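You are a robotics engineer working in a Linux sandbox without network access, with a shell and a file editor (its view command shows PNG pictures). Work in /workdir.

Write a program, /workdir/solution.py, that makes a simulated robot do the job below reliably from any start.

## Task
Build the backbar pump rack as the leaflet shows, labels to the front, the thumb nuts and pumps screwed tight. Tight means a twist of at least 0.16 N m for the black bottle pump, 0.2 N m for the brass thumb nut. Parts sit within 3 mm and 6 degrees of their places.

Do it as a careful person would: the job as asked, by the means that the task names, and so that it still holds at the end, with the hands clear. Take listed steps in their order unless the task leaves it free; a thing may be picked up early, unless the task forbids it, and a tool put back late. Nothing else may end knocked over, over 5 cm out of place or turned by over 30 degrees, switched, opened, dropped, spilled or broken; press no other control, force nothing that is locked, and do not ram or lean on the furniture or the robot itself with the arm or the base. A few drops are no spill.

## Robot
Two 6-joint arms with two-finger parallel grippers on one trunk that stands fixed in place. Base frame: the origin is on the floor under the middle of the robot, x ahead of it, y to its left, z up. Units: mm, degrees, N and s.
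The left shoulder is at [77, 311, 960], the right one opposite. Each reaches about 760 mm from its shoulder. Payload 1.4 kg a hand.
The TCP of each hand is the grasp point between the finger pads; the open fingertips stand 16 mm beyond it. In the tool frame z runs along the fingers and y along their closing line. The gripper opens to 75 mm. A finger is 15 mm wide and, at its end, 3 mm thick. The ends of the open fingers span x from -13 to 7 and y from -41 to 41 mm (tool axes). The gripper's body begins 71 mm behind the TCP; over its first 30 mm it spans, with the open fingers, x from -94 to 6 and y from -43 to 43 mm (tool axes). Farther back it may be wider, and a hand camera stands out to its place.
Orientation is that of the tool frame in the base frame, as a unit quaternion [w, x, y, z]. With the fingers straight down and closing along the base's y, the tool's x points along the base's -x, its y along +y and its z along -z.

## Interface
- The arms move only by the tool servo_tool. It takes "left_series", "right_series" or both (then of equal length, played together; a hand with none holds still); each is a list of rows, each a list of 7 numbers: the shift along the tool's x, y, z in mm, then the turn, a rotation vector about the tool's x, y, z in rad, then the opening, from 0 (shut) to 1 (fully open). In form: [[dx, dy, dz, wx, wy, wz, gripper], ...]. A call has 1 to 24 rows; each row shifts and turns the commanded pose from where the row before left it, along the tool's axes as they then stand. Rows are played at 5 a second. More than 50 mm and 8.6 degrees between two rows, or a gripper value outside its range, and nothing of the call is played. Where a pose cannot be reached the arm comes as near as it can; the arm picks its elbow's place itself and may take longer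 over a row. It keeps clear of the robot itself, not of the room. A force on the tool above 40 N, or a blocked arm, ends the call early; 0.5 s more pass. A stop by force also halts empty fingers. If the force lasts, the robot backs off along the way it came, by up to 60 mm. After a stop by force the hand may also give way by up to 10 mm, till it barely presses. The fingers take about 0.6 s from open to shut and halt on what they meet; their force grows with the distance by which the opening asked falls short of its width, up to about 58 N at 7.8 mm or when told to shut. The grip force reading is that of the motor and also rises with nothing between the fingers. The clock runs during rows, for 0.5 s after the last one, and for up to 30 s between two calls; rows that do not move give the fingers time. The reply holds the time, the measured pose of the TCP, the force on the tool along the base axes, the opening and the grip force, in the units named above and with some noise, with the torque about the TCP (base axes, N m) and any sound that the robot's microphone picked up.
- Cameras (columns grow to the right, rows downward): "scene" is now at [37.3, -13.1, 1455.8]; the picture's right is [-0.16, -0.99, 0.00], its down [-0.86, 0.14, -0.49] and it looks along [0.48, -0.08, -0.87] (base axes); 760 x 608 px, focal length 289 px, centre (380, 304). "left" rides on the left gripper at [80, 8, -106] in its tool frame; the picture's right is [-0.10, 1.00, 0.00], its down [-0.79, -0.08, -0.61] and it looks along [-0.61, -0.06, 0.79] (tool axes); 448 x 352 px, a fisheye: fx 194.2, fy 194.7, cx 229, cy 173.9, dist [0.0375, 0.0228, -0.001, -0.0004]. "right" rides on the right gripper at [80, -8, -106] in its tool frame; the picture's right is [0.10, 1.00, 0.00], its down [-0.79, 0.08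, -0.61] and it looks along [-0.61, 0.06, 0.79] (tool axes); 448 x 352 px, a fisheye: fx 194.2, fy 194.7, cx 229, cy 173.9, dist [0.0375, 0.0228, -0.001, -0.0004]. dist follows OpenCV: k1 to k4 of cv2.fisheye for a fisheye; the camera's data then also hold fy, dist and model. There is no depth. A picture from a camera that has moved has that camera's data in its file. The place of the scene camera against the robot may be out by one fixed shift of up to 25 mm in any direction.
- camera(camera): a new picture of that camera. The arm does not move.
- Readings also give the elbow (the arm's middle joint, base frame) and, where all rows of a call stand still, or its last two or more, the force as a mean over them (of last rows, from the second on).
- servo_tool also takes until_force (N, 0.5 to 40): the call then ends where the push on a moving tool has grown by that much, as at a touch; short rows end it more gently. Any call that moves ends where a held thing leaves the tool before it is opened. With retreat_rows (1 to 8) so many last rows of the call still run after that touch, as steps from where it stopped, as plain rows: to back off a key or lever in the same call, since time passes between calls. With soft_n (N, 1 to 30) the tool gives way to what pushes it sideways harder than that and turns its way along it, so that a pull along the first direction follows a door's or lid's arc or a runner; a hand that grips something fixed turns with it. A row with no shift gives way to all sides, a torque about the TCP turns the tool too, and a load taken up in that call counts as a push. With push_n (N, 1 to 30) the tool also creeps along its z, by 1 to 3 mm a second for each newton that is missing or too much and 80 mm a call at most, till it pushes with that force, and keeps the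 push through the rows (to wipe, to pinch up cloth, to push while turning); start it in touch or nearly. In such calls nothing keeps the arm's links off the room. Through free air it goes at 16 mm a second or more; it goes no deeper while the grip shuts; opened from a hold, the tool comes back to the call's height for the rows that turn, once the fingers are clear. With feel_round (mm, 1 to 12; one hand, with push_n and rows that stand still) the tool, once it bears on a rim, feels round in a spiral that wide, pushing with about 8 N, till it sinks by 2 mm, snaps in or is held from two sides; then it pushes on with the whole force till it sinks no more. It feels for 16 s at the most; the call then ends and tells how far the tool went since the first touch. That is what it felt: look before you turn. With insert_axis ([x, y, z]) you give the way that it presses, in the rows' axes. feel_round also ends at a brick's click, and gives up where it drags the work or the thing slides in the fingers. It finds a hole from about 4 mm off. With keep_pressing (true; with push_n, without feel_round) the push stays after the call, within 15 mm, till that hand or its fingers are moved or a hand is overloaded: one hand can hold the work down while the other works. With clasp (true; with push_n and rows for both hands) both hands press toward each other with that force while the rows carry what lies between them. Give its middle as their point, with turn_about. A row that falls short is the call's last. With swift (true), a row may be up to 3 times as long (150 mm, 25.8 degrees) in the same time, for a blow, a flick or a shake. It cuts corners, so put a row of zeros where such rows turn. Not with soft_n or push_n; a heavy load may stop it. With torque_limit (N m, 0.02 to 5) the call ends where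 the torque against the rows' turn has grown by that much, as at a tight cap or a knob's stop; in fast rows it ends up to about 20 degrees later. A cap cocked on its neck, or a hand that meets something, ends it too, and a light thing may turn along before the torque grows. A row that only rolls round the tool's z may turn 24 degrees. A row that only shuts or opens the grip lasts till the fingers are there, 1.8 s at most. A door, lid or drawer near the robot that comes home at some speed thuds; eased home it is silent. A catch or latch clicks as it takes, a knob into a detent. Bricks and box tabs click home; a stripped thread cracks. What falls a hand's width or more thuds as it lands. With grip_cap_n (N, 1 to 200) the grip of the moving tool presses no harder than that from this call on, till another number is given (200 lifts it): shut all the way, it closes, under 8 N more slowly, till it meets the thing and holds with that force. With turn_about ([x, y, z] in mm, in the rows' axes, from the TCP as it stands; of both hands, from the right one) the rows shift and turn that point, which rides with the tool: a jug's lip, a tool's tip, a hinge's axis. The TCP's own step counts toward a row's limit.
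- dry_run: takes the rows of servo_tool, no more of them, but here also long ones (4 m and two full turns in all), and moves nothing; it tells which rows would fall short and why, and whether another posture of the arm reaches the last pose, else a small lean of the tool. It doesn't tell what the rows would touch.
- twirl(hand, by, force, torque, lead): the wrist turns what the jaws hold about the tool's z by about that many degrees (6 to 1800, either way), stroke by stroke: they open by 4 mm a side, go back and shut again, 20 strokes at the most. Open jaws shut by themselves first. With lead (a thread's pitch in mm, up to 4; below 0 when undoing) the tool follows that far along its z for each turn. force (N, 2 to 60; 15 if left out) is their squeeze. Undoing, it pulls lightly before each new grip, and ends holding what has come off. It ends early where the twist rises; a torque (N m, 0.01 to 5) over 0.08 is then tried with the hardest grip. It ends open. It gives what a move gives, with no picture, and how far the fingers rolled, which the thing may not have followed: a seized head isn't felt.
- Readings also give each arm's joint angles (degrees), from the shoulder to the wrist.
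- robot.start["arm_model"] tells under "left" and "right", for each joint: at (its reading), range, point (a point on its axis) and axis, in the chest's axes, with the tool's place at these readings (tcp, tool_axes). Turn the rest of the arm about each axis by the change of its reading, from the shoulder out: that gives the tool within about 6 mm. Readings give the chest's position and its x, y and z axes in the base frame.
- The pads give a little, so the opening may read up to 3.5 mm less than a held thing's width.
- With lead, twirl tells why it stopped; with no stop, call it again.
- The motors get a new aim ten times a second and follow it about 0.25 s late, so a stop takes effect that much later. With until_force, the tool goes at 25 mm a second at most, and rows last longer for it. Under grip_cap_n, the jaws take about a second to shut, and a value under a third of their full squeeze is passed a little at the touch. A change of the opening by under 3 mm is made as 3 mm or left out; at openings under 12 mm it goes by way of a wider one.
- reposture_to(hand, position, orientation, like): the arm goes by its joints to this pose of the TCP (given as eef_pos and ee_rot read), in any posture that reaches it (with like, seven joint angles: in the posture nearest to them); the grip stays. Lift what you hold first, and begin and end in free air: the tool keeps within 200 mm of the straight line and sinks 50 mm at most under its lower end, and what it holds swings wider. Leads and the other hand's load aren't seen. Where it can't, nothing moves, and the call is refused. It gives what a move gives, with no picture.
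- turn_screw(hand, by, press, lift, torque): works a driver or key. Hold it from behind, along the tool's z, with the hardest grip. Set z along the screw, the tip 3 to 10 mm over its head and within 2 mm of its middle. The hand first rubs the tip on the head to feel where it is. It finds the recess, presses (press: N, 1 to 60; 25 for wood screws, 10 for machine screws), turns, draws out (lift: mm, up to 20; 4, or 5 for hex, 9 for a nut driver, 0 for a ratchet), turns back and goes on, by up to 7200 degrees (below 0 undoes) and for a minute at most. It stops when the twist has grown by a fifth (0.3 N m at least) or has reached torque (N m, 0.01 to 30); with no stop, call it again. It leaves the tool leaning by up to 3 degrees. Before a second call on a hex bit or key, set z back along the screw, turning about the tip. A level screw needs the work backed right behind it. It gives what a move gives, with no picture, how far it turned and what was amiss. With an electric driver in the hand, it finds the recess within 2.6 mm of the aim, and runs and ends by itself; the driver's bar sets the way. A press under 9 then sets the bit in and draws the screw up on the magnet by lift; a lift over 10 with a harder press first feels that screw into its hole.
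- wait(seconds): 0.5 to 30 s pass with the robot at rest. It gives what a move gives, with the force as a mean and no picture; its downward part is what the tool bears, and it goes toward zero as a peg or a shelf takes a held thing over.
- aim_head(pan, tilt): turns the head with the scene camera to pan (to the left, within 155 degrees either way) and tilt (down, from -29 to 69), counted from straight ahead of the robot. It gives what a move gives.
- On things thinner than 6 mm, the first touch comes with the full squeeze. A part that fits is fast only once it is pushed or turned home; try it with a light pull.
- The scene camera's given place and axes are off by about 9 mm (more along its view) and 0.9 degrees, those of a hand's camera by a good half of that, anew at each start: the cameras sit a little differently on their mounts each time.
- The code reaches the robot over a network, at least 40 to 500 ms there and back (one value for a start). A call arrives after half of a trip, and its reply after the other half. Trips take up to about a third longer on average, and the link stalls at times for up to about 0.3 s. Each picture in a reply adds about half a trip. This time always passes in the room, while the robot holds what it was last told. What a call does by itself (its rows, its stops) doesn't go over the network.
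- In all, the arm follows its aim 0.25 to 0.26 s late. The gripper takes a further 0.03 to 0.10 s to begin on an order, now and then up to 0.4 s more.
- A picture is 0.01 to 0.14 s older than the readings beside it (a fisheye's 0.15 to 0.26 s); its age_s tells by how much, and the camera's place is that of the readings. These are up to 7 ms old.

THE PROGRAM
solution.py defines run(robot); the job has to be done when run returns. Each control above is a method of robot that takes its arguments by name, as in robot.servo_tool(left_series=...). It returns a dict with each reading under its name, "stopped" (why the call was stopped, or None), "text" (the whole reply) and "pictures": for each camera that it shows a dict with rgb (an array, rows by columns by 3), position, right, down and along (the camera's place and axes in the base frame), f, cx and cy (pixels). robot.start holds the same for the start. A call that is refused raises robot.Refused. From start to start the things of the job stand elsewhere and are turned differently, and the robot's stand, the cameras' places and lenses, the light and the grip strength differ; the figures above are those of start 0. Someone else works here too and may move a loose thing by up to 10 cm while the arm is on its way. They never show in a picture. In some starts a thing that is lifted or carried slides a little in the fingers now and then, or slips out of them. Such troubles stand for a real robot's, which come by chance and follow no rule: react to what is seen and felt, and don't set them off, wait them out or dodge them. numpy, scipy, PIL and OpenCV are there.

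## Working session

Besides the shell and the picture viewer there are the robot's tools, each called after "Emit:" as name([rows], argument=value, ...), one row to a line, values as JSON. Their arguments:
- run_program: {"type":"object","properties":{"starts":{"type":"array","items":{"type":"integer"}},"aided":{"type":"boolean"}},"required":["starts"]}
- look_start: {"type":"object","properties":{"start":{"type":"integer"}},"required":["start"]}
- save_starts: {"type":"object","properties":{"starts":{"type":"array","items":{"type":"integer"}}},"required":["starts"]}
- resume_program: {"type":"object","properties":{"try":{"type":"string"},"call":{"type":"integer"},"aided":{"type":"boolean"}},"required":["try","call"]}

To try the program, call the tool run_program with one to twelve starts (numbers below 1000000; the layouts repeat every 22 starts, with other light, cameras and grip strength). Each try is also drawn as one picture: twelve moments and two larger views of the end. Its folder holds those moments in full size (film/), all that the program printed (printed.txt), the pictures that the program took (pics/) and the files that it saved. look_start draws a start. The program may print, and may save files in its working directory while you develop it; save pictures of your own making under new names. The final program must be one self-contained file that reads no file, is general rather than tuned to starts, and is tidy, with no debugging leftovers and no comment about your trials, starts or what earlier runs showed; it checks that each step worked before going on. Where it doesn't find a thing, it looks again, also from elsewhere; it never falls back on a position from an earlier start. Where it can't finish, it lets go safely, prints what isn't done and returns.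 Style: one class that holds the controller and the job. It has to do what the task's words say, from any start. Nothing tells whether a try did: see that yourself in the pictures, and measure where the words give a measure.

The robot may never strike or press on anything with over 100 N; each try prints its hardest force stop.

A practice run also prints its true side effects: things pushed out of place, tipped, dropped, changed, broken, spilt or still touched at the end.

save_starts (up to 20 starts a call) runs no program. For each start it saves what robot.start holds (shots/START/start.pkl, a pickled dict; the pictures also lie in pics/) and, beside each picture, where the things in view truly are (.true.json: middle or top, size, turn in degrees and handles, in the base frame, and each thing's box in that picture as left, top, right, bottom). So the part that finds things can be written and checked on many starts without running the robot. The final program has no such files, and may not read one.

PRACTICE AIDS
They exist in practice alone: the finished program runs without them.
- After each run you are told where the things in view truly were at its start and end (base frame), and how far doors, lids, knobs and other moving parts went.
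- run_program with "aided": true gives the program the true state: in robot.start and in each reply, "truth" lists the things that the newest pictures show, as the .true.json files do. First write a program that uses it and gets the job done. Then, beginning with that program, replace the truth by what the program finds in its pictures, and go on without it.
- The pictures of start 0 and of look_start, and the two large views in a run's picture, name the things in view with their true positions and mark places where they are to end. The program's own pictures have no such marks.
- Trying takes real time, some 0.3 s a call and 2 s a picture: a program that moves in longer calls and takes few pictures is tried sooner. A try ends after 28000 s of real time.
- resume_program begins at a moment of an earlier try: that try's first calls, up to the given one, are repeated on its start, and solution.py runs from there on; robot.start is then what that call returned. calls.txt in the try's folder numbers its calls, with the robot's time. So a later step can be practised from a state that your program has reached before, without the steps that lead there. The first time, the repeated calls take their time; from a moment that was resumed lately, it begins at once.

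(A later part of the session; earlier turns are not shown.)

View /workdir/v/a.png

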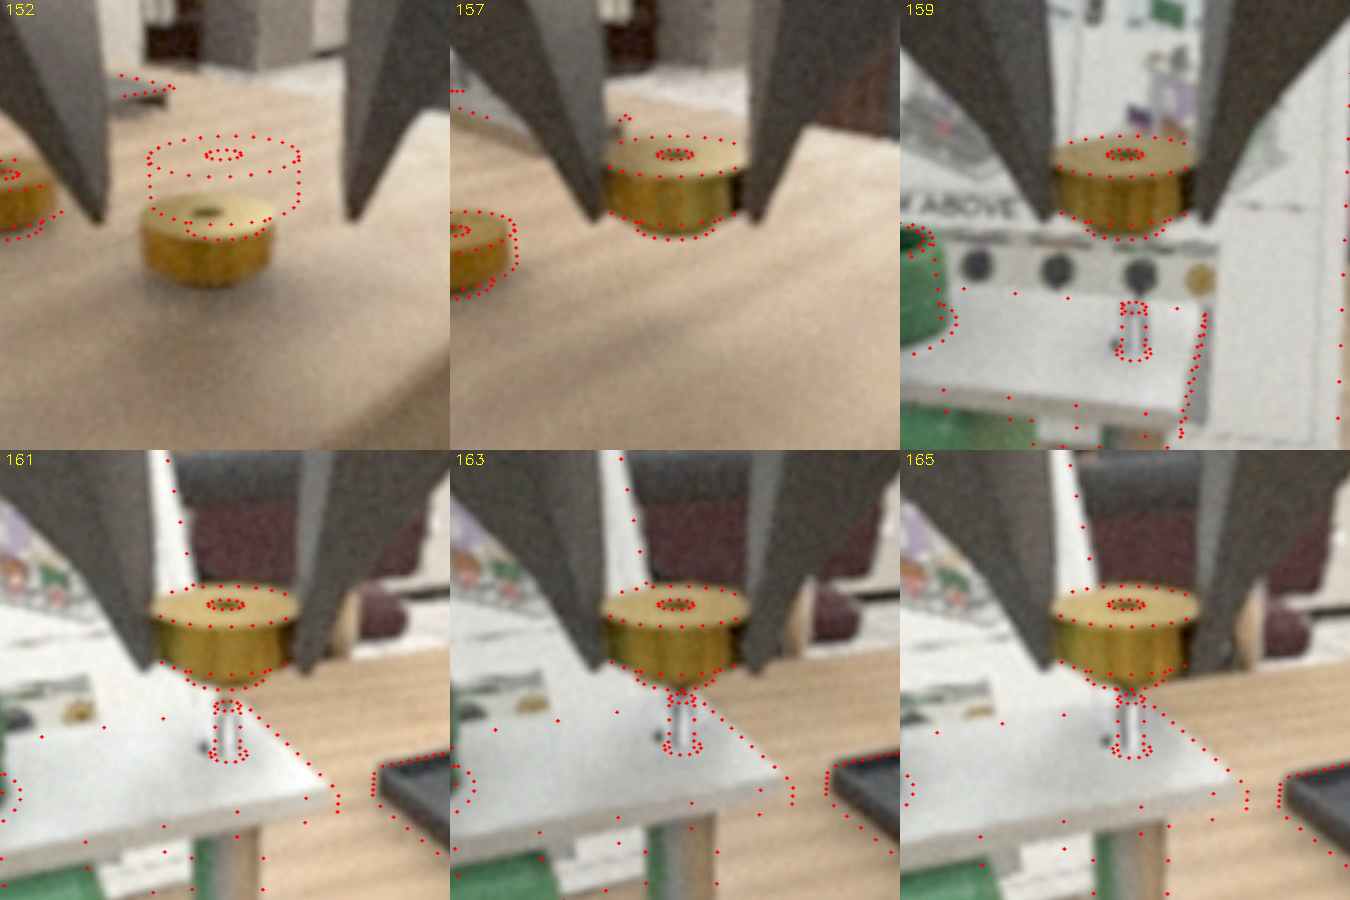

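```bash
cd /workdir; wc -l src/*.py tools/*.py; cat build.sh
```

```text
   167 src/10_geometry.py
   157 src/20_camera.py
   240 src/30_shapes.py
   221 src/40_fitting.py
    43 src/45_grips.py
   297 src/50_control.py
   109 src/60_survey.py
   254 src/70_handling.py
    87 tools/ba.py
    19 tools/c1.py
    14 tools/c2.py
    29 tools/c3.py
    17 tools/c4.py
    14 tools/c5.py
    26 tools/cam.py
     6 tools/crop.py
    34 tools/dev.py
    70 tools/devmix.py
    67 tools/dims.py
    39 tools/ex1.py
    23 tools/ex10.py
    26 tools/ex11.py
    13 tools/ex12.py
     9 tools/ex13.py
    23 tools/ex2.py
    23 tools/ex3.py
    31 tools/ex4.py
    20 tools/ex5.py
    13 tools/ex6.py
    13 tools/ex7.py
    12 tools/ex8.py
    16 tools/ex9.py
    12 tools/exc.py
    46 tools/f_all.py
    27 tools/f_dims.py
    46 tools/f_fing.py
    96 tools/f_parts.py
    10 tools/fr1.py
    11 tools/fr2.py
    24 tools/k2.py
    42 tools/kfit.py
    50 tools/kin.py
    19 tools/kin0.py
    15 tools/lay.py
  1488 tools/lib.py
     9 tools/load.py
    10 tools/o1.py
    93 tools/old_shapes.py
    39 tools/p1.py
    16 tools/p2.py
     8 tools/p3.py
    19 tools/plot.py
     8 tools/recal.py
     4 tools/s1.py
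    24 tools/s2.py
    43 tools/s3.py
    29 tools/s4.py
    16 tools/s5.py
    19 tools/s6.py
    22 tools/s7.py
    15 tools/sheet.py
    44 tools/show.py
     9 tools/t.py
     9 tools/t2.py
  4454 total
#!/bin/bash
# build.sh            -> final solution.py ;  build.sh exp.py -> dev version with job(d)
cd /workdir
if [ $# -eq 0 ]; then cat src/*.py > solution.py; else cat src/*.py tools/devmix.py "$@" > solution.py; fi
cat src/*.py > tools/lib.py
python3 -m py_compile solution.py
```

```bash
cd /workdir; cat src/00*.py src/10_geometry.py src/20_camera.py src/30_shapes.py
```

```text
"""Builds the backbar pump rack with two soft arms.

The arms are calibrated from their own cameras, every part is located by fitting
its shape to the pictures, and every step is looked at again before the next.
Lengths are in mm and angles in degrees.
"""
import copy
import functools
import itertools

import cv2
import numpy as np
from scipy import ndimage, sparse
from scipy.spatial import ConvexHull
from scipy.spatial.transform import Rotation

# ------------------------------------------------------------------ poses

X, Y, Z = np.eye(3)


def unit(v):
    v = np.asarray(v, float)
    return v / (np.linalg.norm(v, axis=-1, keepdims=True) + 1e-12)


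def wrap(angle, period=360):
    return (angle + period / 2) % period - period / 2


def shift(x=0.0, y=0.0, z=0.0):
    x, y, z = np.broadcast_arrays(x, y, z)
    pose = np.tile(np.eye(4), x.shape + (1, 1))
    pose[..., 0, 3], pose[..., 1, 3], pose[..., 2, 3] = x, y, z
    return pose


def turn(axis, angle):
    """Pose turned about the axis 0, 1 or 2; angle may be an array."""
    angle = np.radians(angle)
    pose = np.tile(np.eye(4), np.shape(angle) + (1, 1))
    i, j = (axis + 1) % 3, (axis + 2) % 3
    pose[..., i, i] = pose[..., j, j] = np.cos(angle)
    pose[..., j, i], pose[..., i, j] = np.sin(angle), -np.sin(angle)
    return pose


def flat_pose(x, y, z, yaw=0.0):
    return shift(x, y, z) @ turn(2, yaw)


def inverse(pose):
    return np.linalg.inv(pose)


def apply(pose, points):
    return np.asarray(points, float) @ np.swapaxes(pose[..., :3, :3], -1, -2) + (
        pose[..., None, :3, 3] if np.ndim(points) > 1 else pose[..., :3, 3])


def from_twist(twist):
    pose = shift(*twist[:3])
    pose[:3, :3] = Rotation.from_rotvec(twist[3:], degrees=True).as_matrix()
    return pose


def to_twist(pose):
    return np.r_[pose[:3, 3], Rotation.from_matrix(pose[:3, :3]).as_rotvec(degrees=True)]


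def yaw_of(pose):
    return np.degrees(np.arctan2(pose[1, 0], pose[0, 0]))


def lean_of(pose):
    return np.degrees(np.arccos(np.clip(pose[2, 2], -1, 1)))


def between(start, end, step, swing):
    """Poses along the straight way from start to end, without start."""
    twist = to_twist(inverse(start) @ end)
    count = int(np.ceil(max(np.linalg.norm(twist[:3]) / step, np.linalg.norm(twist[3:]) / swing, 1e-6)))
    return np.array([start @ from_twist(twist * (i + 1) / count) for i in range(count)])


def pointing(azimuth, tilt):
    """Tool with a level closing line, its fingers tilted from straight down toward azimuth."""
    return turn(2, azimuth) @ turn(1, 180 - np.asarray(tilt, float))


# ------------------------------------------------------------------ arms

SIDE = {"left": 1, "right": -1}
JOINT_MIN = np.array([-148.0, -88, 2, -88, 2, -118])
JOINT_MAX = np.array([173.0, 118, 175, 88, 178, 118])
UPPER_ARM, FOREARM, WRIST, FLANGE = 264.0, (245.0, 60.0), 74.0, (166.3, -44.0)
FRICTION = np.array([0.28, 0.85, 0.65, 0.6, 0.5, 0.43])  # how far a joint trails its command
OPEN = 75.0
BACKLASH = np.array([0.12, 0.06, 0.03, 0.03, 0.08, 0.05])
FLEX = np.array([0.0, 0.045, 0.1, 0.4, 0.5, 0.3])  # degrees per N m
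ERROR_SPREAD = np.r_[0.8, 0.4, 0.5, 2, 2, 3.5,  # the joints' zeros
                     0.6, 0.6, 0.6, 0.35, 0.35, 0.35,  # the camera's seat
                     7, 4, 4, 0.3, 0.6, 0.1]  # the shoulder's seat


def shoulder(hand):
    return np.array([60.0, 300.0 * SIDE[hand], 960.0])


def links(hand, joints):
    """Frames of the six joints and of the tool."""
    side, q = SIDE[hand], np.moveaxis(np.asarray(joints, float), -1, 0)
    steps = (shift(*shoulder(hand)) @ turn(2, -side * q[0]),
             shift(20) @ turn(1, q[1]),
             shift(z=UPPER_ARM) @ turn(1, q[2] - 90),
             shift(FOREARM[0], 0, FOREARM[1]) @ turn(1, q[3]),
             shift(WRIST) @ turn(2, side * (q[4] - 90)),
             turn(0, -side * q[5]),
             shift(FLANGE[0], 0, FLANGE[1]) @ turn(1, 90))
    return list(itertools.accumulate(steps, np.matmul))


def forward(hand, joints):
    return links(hand, joints)[-1]


def solve_arm(hand, pose):
    """Joint angles for tool poses, and what is to spare of reach and joint ranges."""
    side, fore = SIDE[hand], np.hypot(*FOREARM)
    wrist = pose[..., :3, 3] - FLANGE[0] * pose[..., :3, 2] + FLANGE[1] * pose[..., :3, 0] - shoulder(hand)
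    azimuth = np.degrees(np.arctan2(wrist[..., 1], wrist[..., 0]))
    local = turn(2, -azimuth) @ pose
    pitch = wrap(np.degrees(np.arctan2(-local[..., 2, 2], local[..., 0, 2])) - 90) + 90
    yaw = np.degrees(np.arcsin(np.clip(local[..., 1, 2], -1, 1)))
    out = np.hypot(wrist[..., 0], wrist[..., 1]) - 20 - WRIST * np.cos(np.radians(pitch))
    up = wrist[..., 2] + WRIST * np.sin(np.radians(pitch))
    span = np.hypot(out, up)

    def corner(a, b, c):
        return np.degrees(np.arccos(np.clip((a * a + b * b - c * c) / (2 * a * b), -1, 1)))

    lift = np.degrees(np.arctan2(out, up)) - corner(UPPER_ARM, span, fore)
    elbow = 180 - corner(UPPER_ARM, fore, span) + np.degrees(np.arctan2(FOREARM[1], FOREARM[0]))
    rest = turn(2, -yaw) @ turn(1, -pitch) @ local
    roll = -side * np.degrees(np.arctan2(rest[..., 2, 1], rest[..., 1, 1]))
    joints = np.stack([-side * azimuth, lift, elbow, pitch - lift - elbow + 90, 90 + side * yaw, roll], -1)
    in_range = np.minimum(joints - JOINT_MIN, JOINT_MAX - joints).min(-1)
    return joints, np.minimum(UPPER_ARM + fore - span, 2 * in_range)


def jacobian(hand, joints, point):
    """Shift of a point that rides with the tool, and the tool's turn, per degree of each joint."""
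    side, frames = SIDE[hand], links(hand, joints)
    axes = np.array([f[:3, :3] @ a for f, a in zip(frames, (-side * Z, Y, Y, Y, side * Z, -side * X))])
    arms = point - np.array([f[:3, 3] for f in frames[:6]])
    return np.r_[np.radians(np.cross(axes, arms).T), axes.T]


def sag(hand, joints):
    """How far the links bend under their own weight, joint by joint."""
    frames = links(hand, joints)
    masses = ((1.15, frames[2][:3, 3], 2), (0.9, frames[3][:3, 3], 3), (0.9, apply(frames[6], [-40, 0, -120]), 6))
    torque = sum(-9.81e-3 * kg * np.degrees(jacobian(hand, joints, at)[2]) * (np.arange(6) < carried_by)
                 for kg, at, carried_by in masses)
    return FLEX * torque


# ------------------------------------------------------------------ cameras

class View:
    """A picture with its lens and the pose of its camera."""

    def __init__(self, picture, hand=None):
        self.rgb, self.hand = np.ascontiguousarray(picture["rgb"], np.uint8), hand
        self.focal = np.array([picture["f"], picture.get("fy", picture["f"])])
        self.centre = np.array([picture["cx"], picture["cy"]])
        self.fisheye = picture.get("dist")
        left, _, right = np.linalg.svd(np.array([picture["right"], picture["down"], picture["along"]], float).T)
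        self.pose = shift(*picture["position"])
        self.pose[:3, :3] = left @ right
        self.joints = self.opening = self.mount = None

    @property
    def blind(self):
        """The solids of the camera's own gripper."""
        if self.mount is None:
            return np.zeros((0, 10, 4))
        return Part("gripper", gripper_shape(round(self.opening)), self.pose @ inverse(self.mount)).planes(1.2)

    def _stretch(self, angle):
        return 1 + sum(k * angle ** (2 * i + 2) for i, k in enumerate(self.fisheye))

    def lens(self, points):
        """Pixels of points given in the camera's frame."""
        if self.fisheye is None:
            scale = 1 / np.maximum(points[..., 2], 1e-3)
        else:
            radius = np.hypot(points[..., 0], points[..., 1]) + 1e-9
            angle = np.arctan2(radius, points[..., 2])
            scale = angle * self._stretch(np.minimum(angle, 1.6)) / radius
        return points[..., :2] * scale[..., None] * self.focal + self.centre

    def project(self, points):
        return self.lens((np.asarray(points, float) - self.pose[:3, 3]) @ self.pose[:3, :3])

    def bearings(self, pixels):
        """Unit rays through pixels, in the camera's frame."""
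        plane = (np.asarray(pixels, float) - self.centre) / self.focal
        radius = np.linalg.norm(plane, axis=-1, keepdims=True) + 1e-9
        angle = np.arctan(radius)
        if self.fisheye is not None:
            for _ in range(10):
                angle = radius / self._stretch(angle)
        return np.concatenate([plane * np.sin(angle) / radius, np.cos(angle)], -1)

    def on_level(self, pixels, height):
        rays = self.bearings(pixels) @ self.pose[:3, :3].T
        return self.pose[:3, 3] + rays * (height - self.pose[2, 3]) / np.minimum(rays[..., 2:], -1e-3)

    def inside(self, pixels, border=3):
        height, width = self.rgb.shape[:2]
        ok = np.all((pixels >= border) & (pixels <= [width - 1 - border, height - 1 - border]), -1)
        if self.fisheye is not None:
            ok &= np.linalg.norm(pixels - self.centre, axis=-1) < LENS_CIRCLE - border
        return ok

    def open_sight(self, known=()):
        """1 where the picture shows the room, 0 where it shows known parts, the camera's own gripper or nothing."""
        height, width = self.rgb.shape[:2]
        pixels = np.stack(np.meshgrid(np.arange(2, width, 4), np.arange(2, height, 4)), -1).reshape(-1, 2)
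        clear = self.inside(pixels) & ~hidden(apply(self.pose, 500 * self.bearings(pixels)), self.pose[:3, 3], self.blind)
        clear = cv2.resize(clear.reshape(height // 4, -1).astype(np.float32), (width, height), interpolation=cv2.INTER_NEAREST)
        for part in known:
            for points in part.shape.wires:
                local = apply(inverse(self.pose) @ part.pose, points)
                if local[:, 2].min() > 0:
                    cv2.fillConvexPoly(clear, cv2.convexHull(np.rint(self.lens(local).clip(-2000, 2000)).astype(np.int32)), 0)
        return clear


LENS_CIRCLE = 226


def find_features(view, mask):
    sift = cv2.SIFT_create(1200, contrastThreshold=0.015, enable_precise_upscale=True)
    points, codes = sift.detectAndCompute(cv2.cvtColor(view.rgb, cv2.COLOR_RGB2GRAY), mask.astype(np.uint8))
    if codes is None:
        return np.zeros((0, 2)), np.zeros((0, 128), np.float32)
    pixels = np.array([p.pt for p in points])
    first = np.unique(pixels.round(2), axis=0, return_index=True)[1]
    return pixels[first], np.sqrt(codes[first] / codes[first].sum(1, keepdims=True))


def match_features(first, second):
    """Index pairs of features that are each other's clear best."""
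    if min(len(first), len(second)) < 2:
        return np.zeros((0, 2), int)
    gap = np.sqrt(np.maximum(2 - 2 * first @ second.T, 0))
    best, two = gap.argmin(1), np.partition(gap, 1, axis=1)
    clear = (two[:, 0] < 0.78 * two[:, 1]) & (gap.argmin(0)[best] == np.arange(len(best)))
    return np.c_[np.flatnonzero(clear), best[clear]]


def landmarks(views, pixels, matches, tolerance):
    """Chains matches into points in space; gives the points and rows of view, point, pixel."""
    first = np.r_[0, np.cumsum([len(p) for p in pixels])]
    owner = np.repeat(np.arange(len(views)), np.diff(first))
    rays = np.concatenate([v.bearings(p) @ v.pose[:3, :3].T for v, p in zip(views, pixels)])
    eyes = np.array([v.pose[:3, 3] for v in views])[owner]
    a, b = np.concatenate([m + first[[i, j]] for (i, j), m in matches.items()]).T
    meet = np.abs(np.sum(unit(np.cross(eyes[b] - eyes[a], rays[a])) * rays[b], 1)) < tolerance
    graph = sparse.coo_matrix((np.ones(meet.sum()), (a[meet], b[meet])), (len(rays),) * 2)
    count, chain = sparse.csgraph.connected_components(graph, directed=False)
    across = np.eye(3) - rays[:, :, None] * rays[:, None]
    normal, pull = np.tile(1e-9 * np.eye(3), (count, 1, 1)), np.zeros((count, 3, 1))
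    np.add.at(normal, chain, across)
    np.add.at(pull, chain, across @ eyes[:, :, None])
    points = np.linalg.solve(normal, pull)[..., 0]
    depth = np.sum((points[chain] - eyes) * rays, 1)
    miss = np.linalg.norm(np.cross(points[chain] - eyes, rays), axis=1)
    size = np.bincount(chain)
    good = size >= 3
    good &= np.bincount(np.unique(np.c_[chain, owner], axis=0)[:, 0]) == size
    good[chain[(depth < 60) | (depth > 8000) | (miss > 1.2 * tolerance * depth)]] = False
    used = good[chain]
    return points[good], owner[used], (np.cumsum(good) - 1)[chain[used]], np.concatenate(pixels)[used]


def reduce_bundle(views, points, seen_in, seen_point, seen_at):
    """Normal equations for steps of the cameras, and a function that lets the points follow them."""
    poses = np.array([v.pose for v in views])[seen_in]
    local = np.einsum("nji,nj->ni", poses[:, :3, :3], points[seen_point] - poses[:, :3, 3])
    nudged = local[:, None] + np.r_[np.zeros((1, 3)), 0.01 * np.eye(3)]
    pixels = np.zeros((len(local), 4, 2))
    for i, view in enumerate(views):
        pixels[seen_in == i] = view.lens(nudged[seen_in == i])
    miss = seen_at - pixels[:, 0]
    error = np.linalg.norm(miss, axis=1)
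    weight = 1 / (0.35 * np.hypot(1, error / max(0.4, 2 * np.median(error))))
    slope = (pixels[:, 1:] - pixels[:, :1]).transpose(0, 2, 1) / 0.01 * weight[:, None, None]
    miss = (miss * weight[:, None]).ravel()

    def blocks(values, column, columns):
        size = (2 * len(values), values.shape[2] * columns)
        return sparse.bsr_matrix((values, column, np.arange(len(values) + 1)), size).tocsr()

    by_camera = blocks(np.concatenate([-slope, np.radians(np.cross(slope, local[:, None]))], 2), seen_in, len(views))
    slope = slope @ poses[:, :3, :3].transpose(0, 2, 1)
    by_point = blocks(slope, seen_point, len(points))
    own = np.zeros((len(points), 3, 3))
    np.add.at(own, seen_point, slope.transpose(0, 2, 1) @ slope)
    own += 1e-5 * np.trace(own, axis1=1, axis2=2)[:, None, None] * np.eye(3)
    own = sparse.bsr_matrix((np.linalg.inv(own), np.arange(len(points)), np.arange(len(points) + 1))).tocsr()
    mixed, pull = by_camera.T @ by_point, by_point.T @ miss

    def follow(step):
        move = (own @ (pull - mixed.T @ step)).reshape(-1, 3)
        limit = 0.4 * np.linalg.norm(points - poses[:, :3, 3].mean(0), axis=1, keepdims=True)
        return points + move * np.minimum(1, limit / (np.linalg.norm(move, axis=1, keepdims=True) + 1e-9))

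    normal = (by_camera.T @ by_camera - mixed @ own @ mixed.T).toarray()
    return normal, by_camera.T @ miss - mixed @ (own @ pull), follow, np.median(error)


# ------------------------------------------------------------------ shapes

PRINTED = -1e-6  # in place of a radius: the edge of something printed on its first face


class Shape:
    """Convex solids for hiding and bumping, and samples along the edges for fitting.

    A sample is a point, its edge's direction, the two faces that meet there and the edge's radius.
    """

    def __init__(self, colour=None):
        self.colour, self.samples, self.wires = colour, np.zeros((0, 13)), []
        self.solids, self.bounds, self.skin = np.zeros((0, 10, 4)), np.zeros((0, 2, 3)), np.zeros((0, 3))

    @staticmethod
    def count(length):
        return int(np.ceil(1.3 * np.sqrt(length)))

    def solid(self, corners):
        corners = np.array(corners, float)
        planes = np.unique(ConvexHull(corners).equations.round(4) * [1, 1, 1, -1] + 0.0, axis=0)
        self.solids = np.r_[self.solids, np.resize(planes, (1, 10, 4))]
        self.bounds = np.r_[self.bounds, [[corners.min(0), corners.max(0)]]]
        touches = np.abs(corners @ planes[:, :3].T - planes[:, 3]) < 0.1
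        lines = [np.linspace(corners[a], corners[b], 2 + int(np.linalg.norm(corners[a] - corners[b]) / 8))[1:-1]
                 for a, b in np.argwhere(np.triu(touches.astype(int) @ touches.T, 1) >= 2)]
        self.wires.append(np.concatenate([corners] + lines))
        self.skin = np.concatenate(self.wires)
        return self

    def block(self, *spans):
        return self.solid(list(itertools.product(*spans)))

    def prism(self, x, y, zs, radius):
        ring = apply(turn(2, np.arange(8) * 45.0 + 22.5), 1.04 * radius * X)
        return self.solid(np.r_[ring + [x, y, zs[0]], ring + [x, y, zs[1]]])

    def edge(self, points, direction, face, other, radius=0.0):
        columns = np.broadcast_arrays(points, direction, face, other)
        self.samples = np.r_[self.samples, np.c_[np.hstack(columns), np.full(len(points), radius)]]
        return self

    def line(self, start, end, face, other, radius=0.0):
        start, end = np.asarray(start, float), np.asarray(end, float)
        count = self.count(np.linalg.norm(end - start))
        points = start + (np.arange(count)[:, None] + 0.5) / count * (end - start)
        return self.edge(points, unit(end - start), face, other, radius)

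    def outline(self, *spans, radius=0.0, corner=0.0, sense=1, axes=(0, 1, 2), ends=(0, 1)):
        """Edges of a box; radius rounds them all, corner the upright ones; sense -1 makes it a recess."""
        spans = np.array(spans, float)
        for axis in axes:
            i, j = (axis + 1) % 3, (axis + 2) % 3
            rounding, short = (max(radius, corner), radius) if axis == 2 else (radius, max(radius, corner))
            for a, b in itertools.product((0, 1), repeat=2):
                if axis == 2 or (a if i == 2 else b) in ends:
                    faces = np.eye(3)[[i, j]] * [[2 * a - 1], [2 * b - 1]]
                    middle = spans[[i, j], [a, b]] @ np.abs(faces) - rounding * faces.sum(0)
                    start, end = middle + np.outer(spans[axis] + [short, -short], np.eye(3)[axis])
                    self.line(start, end, *(faces * [sense, sense, 1]), rounding)
        return self

    def box(self, *spans, **rounding):
        return self.block(*spans).outline(*spans, **rounding)

    def recess(self, xs, ys, top):
        return self.outline(xs, ys, (top, top), sense=-1, axes=(0, 1), ends=(1,))

    def rim(self, x, y, z, radius, face=1, sense=1):
        out = apply(turn(2, np.linspace(0, 360, 2 * self.count(6 * radius), endpoint=False)), X)
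        return self.edge([x, y, z] + radius * out, np.cross(Z, out), face * Z, sense * out)

    def rod(self, x, y, zs, radius, rims=(0, 1)):
        for way in (1, -1):
            self.line(*[[x, y, z] for z in zs[::way]], 0 * Z, 0 * Z, radius)
        for end in rims:
            self.rim(x, y, zs[end], radius, 2 * end - 1)
        return self.prism(x, y, zs, radius)


class Part:
    """A thing with a shape and a pose."""

    def __init__(self, name, shape, pose):
        self.name, self.shape, self.pose = name, shape, pose

    def planes(self, grown=0.0):
        planes = self.shape.solids.copy()
        planes[..., :3] = planes[..., :3] @ self.pose[:3, :3].T
        planes[..., 3] += planes[..., :3] @ self.pose[:3, 3] + grown
        return planes


def about(middle, size):
    return middle - size / 2, middle + size / 2


# The parts' frames lie under their middles, with the axes of the rack when they are in place:
# x to the back, y to the left, z up.
COLOURS = ("purple", "orange", "green")
PITCH, POST_Y = 72.0, 123.0
POCKET_X, PAN_X, SLOT_X = 42.3, -23.0, -66.3
BASE_TOP, BLOCK_TOP, RAIL_TOP, POST_TOP, STUD_TOP = 6.9, 28.2, 18.8, 108.1, 122.0
NECK_TOP, PLATE, TUBE, COLLAR_SEAT = 122.6, 4.6, 96.0, 115.0
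STAND_TOP, STAND_PITCH, REST_TOP, HOLDER_FLOOR = 103.0, 75.0, 14.0, 5.0
LEAFLET_LEAN, TABLE_SKIN = 30.0, 4.2


def rack_shape():
    shape = Shape("grey").box((-75, 75), (-135, 135), (0, BASE_TOP))
    shape.box(about(POCKET_X, 60.4), about(0, 208.2), (BASE_TOP, BLOCK_TOP))
    shape.box(about(SLOT_X + 0.2, 16.2), about(0, 207.8), (BASE_TOP, RAIL_TOP))
    for y in (-PITCH, 0, PITCH):
        shape.recess(about(POCKET_X, 49.5), about(y, 49.5), BLOCK_TOP)
        shape.recess(about(SLOT_X, 6.4), about(y, 51.3), RAIL_TOP)
    for side in (-1, 1):
        shape.rod(POCKET_X, side * POST_Y, (BASE_TOP, POST_TOP), 7, rims=(1,))
        shape.rod(POCKET_X, side * POST_Y, (POST_TOP, STUD_TOP), 2.3, rims=(1,))
        for x, y in ((28.6, 85), (-28.6, 85), (0, 104.1)):
            shape.prism(PAN_X + x, side * y, (BASE_TOP, 15.7), 2.5)
    return shape


def bottle_shape(colour):
    shape = Shape(colour).box(about(0, 46.4), about(0, 46.4), (0, 96.9), radius=3.5)
    for side in (-1, 1):
        corners = [(side * 23.4, y, z) for y, z in ((-18, 33.5), (18, 33.5), (18, 83.8), (-18, 83.8))]
        for start, end, inward in zip(corners, corners[1:] + corners[:1], (Z, -Y, -Z, Y)):
            shape.line(start, end, side * X, inward, PRINTED)
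    return shape.rod(0, 0, (99.3, NECK_TOP), 11.3, rims=(1,)).rim(0, 0, NECK_TOP, 9.6, sense=-1)


def keeper_shape():
    shape = Shape("grey").box(about(0, 40), about(0, 270), (0, PLATE))
    for y, radius in ((-POST_Y, 3.4), (-PITCH, 13.2), (0, 13.2), (PITCH, 13.2), (POST_Y, 3.4)):
        shape.rim(0, y, PLATE, radius, sense=-1)
    return shape


def pump_shape():
    shape = Shape("black").rod(0, 0, (0, 17.8), 16).rod(0, 0, (19.5, 24.2), 9, rims=(1,))
    shape.rod(0, 0, (24.2, 33.4), 4.5, rims=()).rod(0, 0, (33.4, 42), 11.3)
    return shape.box((-27.7, -11), about(0, 7.6), (35.3, 41.6), radius=1).prism(0, 0, (-TUBE, 0), 2)


def pan_shape():
    shape = Shape("black").outline(about(0, 48.6), about(0, 199), (0, 15.6), radius=1, corner=3)
    for side in (-1, 1):
        shape.block(about(side * 23, 2.6), about(0, 199), (0, 15.6))
        shape.block(about(0, 48.6), about(side * 98.2, 2.6), (0, 15.6))
    return shape.block(about(0, 46), about(0, 196), (0, 2))


def grate_shape():
    shape = Shape("grey").outline(about(0, 39.8), about(0, 187.6), (10.1, 10.1), axes=(0, 1), ends=(1,))
    return shape.block(about(0, 39.8), about(0, 187.6), (0, 10.1)).rod(0, 0, (10.1, 24.7), 6.2)


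def stand_shape():
    shape = Shape("wood").box(about(0, 226), about(0, 46), (STAND_TOP - 5, STAND_TOP))
    for side in (-1, 1):
        shape.block(about(side * 110, 6), about(0, 46), (0, STAND_TOP - 5))
    return shape


def leaflet_shape():
    shape, tip = Shape("white").outline((0, 0), about(0, 421), (3, 306), axes=(1, 2)), turn(1, LEAFLET_LEAN)
    shape.samples[:, :12] = (shape.samples[:, :12].reshape(-1, 3) @ tip[:3, :3].T).reshape(-1, 12)
    return shape.solid([(x, y, z) for x, z in ((0, 0), (153, 265), (160, 265), (160, 0)) for y in (-210, 210)])


SHAPES = {"rack": rack_shape(), "keeper": keeper_shape(), "pump": pump_shape(), "pan": pan_shape(),
          "grate": grate_shape(), "stand": stand_shape(), "leaflet": leaflet_shape(),
          "nut": Shape("brass").rod(0, 0, (5, 13), 12.9).rod(0, 0, (0, 5), 7, rims=(0,)).rim(0, 0, 13, 3.05, sense=-1),
          "holder": Shape("wood").box(about(0, 32), about(0, 224), (0, 16)),
          "rest": Shape("wood").block(about(0, 44), about(0, 212), (0, REST_TOP - 0.5)),
          **{f"{colour} bottle": bottle_shape(colour) for colour in COLOURS},
          **{f"{colour} tag": Shape(colour).box(about(0, 4.6), about(0, 49.6), (0, 36)) for colour in COLOURS}}
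TABLE = Part("table", Shape().block((-260, 380), about(0, 900), (-40, TABLE_SKIN)), np.eye(4))


@functools.lru_cache(maxsize=200)
def gripper_shape(opening, margin=0.0):
    """Fingers, body, wrist and camera in the tool's frame; all but the fingers are grown by margin."""
    shape = Shape("black")
    sections = ((16, -4, 7, 2.5), (-12, -26, 7.5, 7), (-68, -78, 8, 29))  # z, least and most x, thickness
    for side in (-1, 1):
        for pair in (sections[:2], sections[1:]):
            shape.solid([(x, side * (opening / 2 + y), z) for z, *xs, thick in pair for x in xs for y in (0, thick)])
    grown = np.array([-margin, margin])
    shape.block(*(np.array([(-94, 6), (-46, 46), (-100, -65)]) + grown))
    shape.block(*(np.array([(-75, -13), (-31, 31), (-220, -100)]) + grown))
    if margin:
        shape.block(*(np.array([(-13, 78), (-14, 14), (-130, -116)]) + grown))
        cube = list(itertools.product(*(np.array([(-12, 12), (-20, 20), (-12, 12)]) + grown)))
        shape.solid(apply(shift(87, 0, -116) @ turn(1, -37.6), cube))
    return shape


def finger_outline():
    """The silhouette of the open fingers and the wrist, as the hand's own camera sees it."""
    shape = Shape("black")
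    outer = np.array([(7.15, 39.6, 14), (7.35, 44.2, -12.75), (8, 58.8, -49.7)])
    inner = np.array([(-4.85, 37.1, 13), (-16.5, 37.3, 0.95), (-51.6, 39.35, -40)])
    for side in (-1, 1):
        for corners, facing in ((outer, side), (inner, -side)):
            for start, end in zip(corners, corners[1:]):
                shape.line(start * [1, side, 1], end * [1, side, 1], X, facing * Y)
        shape.line((7.15, side * 37.5, 13.8), (7.15, side * 38.5, 13.8), X, Z)
        shape.line(*[(-43.1, 0, z) for z in (-95, -125)[::side]], 0 * Z, 0 * Z, 28.2)
    return shape


def depth_in(points, planes):
    """The least distance of points from solids; it is negative inside one."""
    if not len(points) or not len(planes):
        return np.inf
    flat = planes.transpose(1, 0, 2).reshape(-1, 4).astype(np.float32)
    return float((flat[:, :3] @ points.T.astype(np.float32) - flat[:, 3:]).reshape(10, -1).max(0).min())


def clearance(moving, poses, obstacles, enough=25.0, floor=True):
    """For each pose of the tool, the gap between parts that ride with it and the table or the obstacles."""
    skin = np.concatenate([apply(p.pose, p.shape.skin) for p in moving])
    planes = np.concatenate([p.planes() for p in moving])
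    others = np.concatenate([apply(p.pose, p.shape.skin) for p in obstacles])
    solids = np.concatenate([p.planes() for p in obstacles])
    middle = np.concatenate([apply(p.pose, p.shape.bounds.mean(1)) for p in obstacles])
    half = np.concatenate([np.ptp(p.shape.bounds, axis=1) / 2 @ np.abs(p.pose[:3, :3]).T for p in obstacles]) + enough
    low, high, gaps = skin.min(0) - enough, skin.max(0) + enough, []
    for pose in poses:
        points, local = apply(pose, skin), apply(inverse(pose), others)
        near = np.all((middle + half > points.min(0)) & (middle - half < points.max(0)), 1)
        top = (middle + half)[near, 2].max(initial=0)
        gaps.append(min(enough, points[:, 2].min() if floor else enough, depth_in(points[points[:, 2] < top], solids[near]),
                        depth_in(local[np.all((local > low) & (local < high), 1)], planes)))
    return np.array(gaps)

cat: 'src/00*.py': No such file or directory
```

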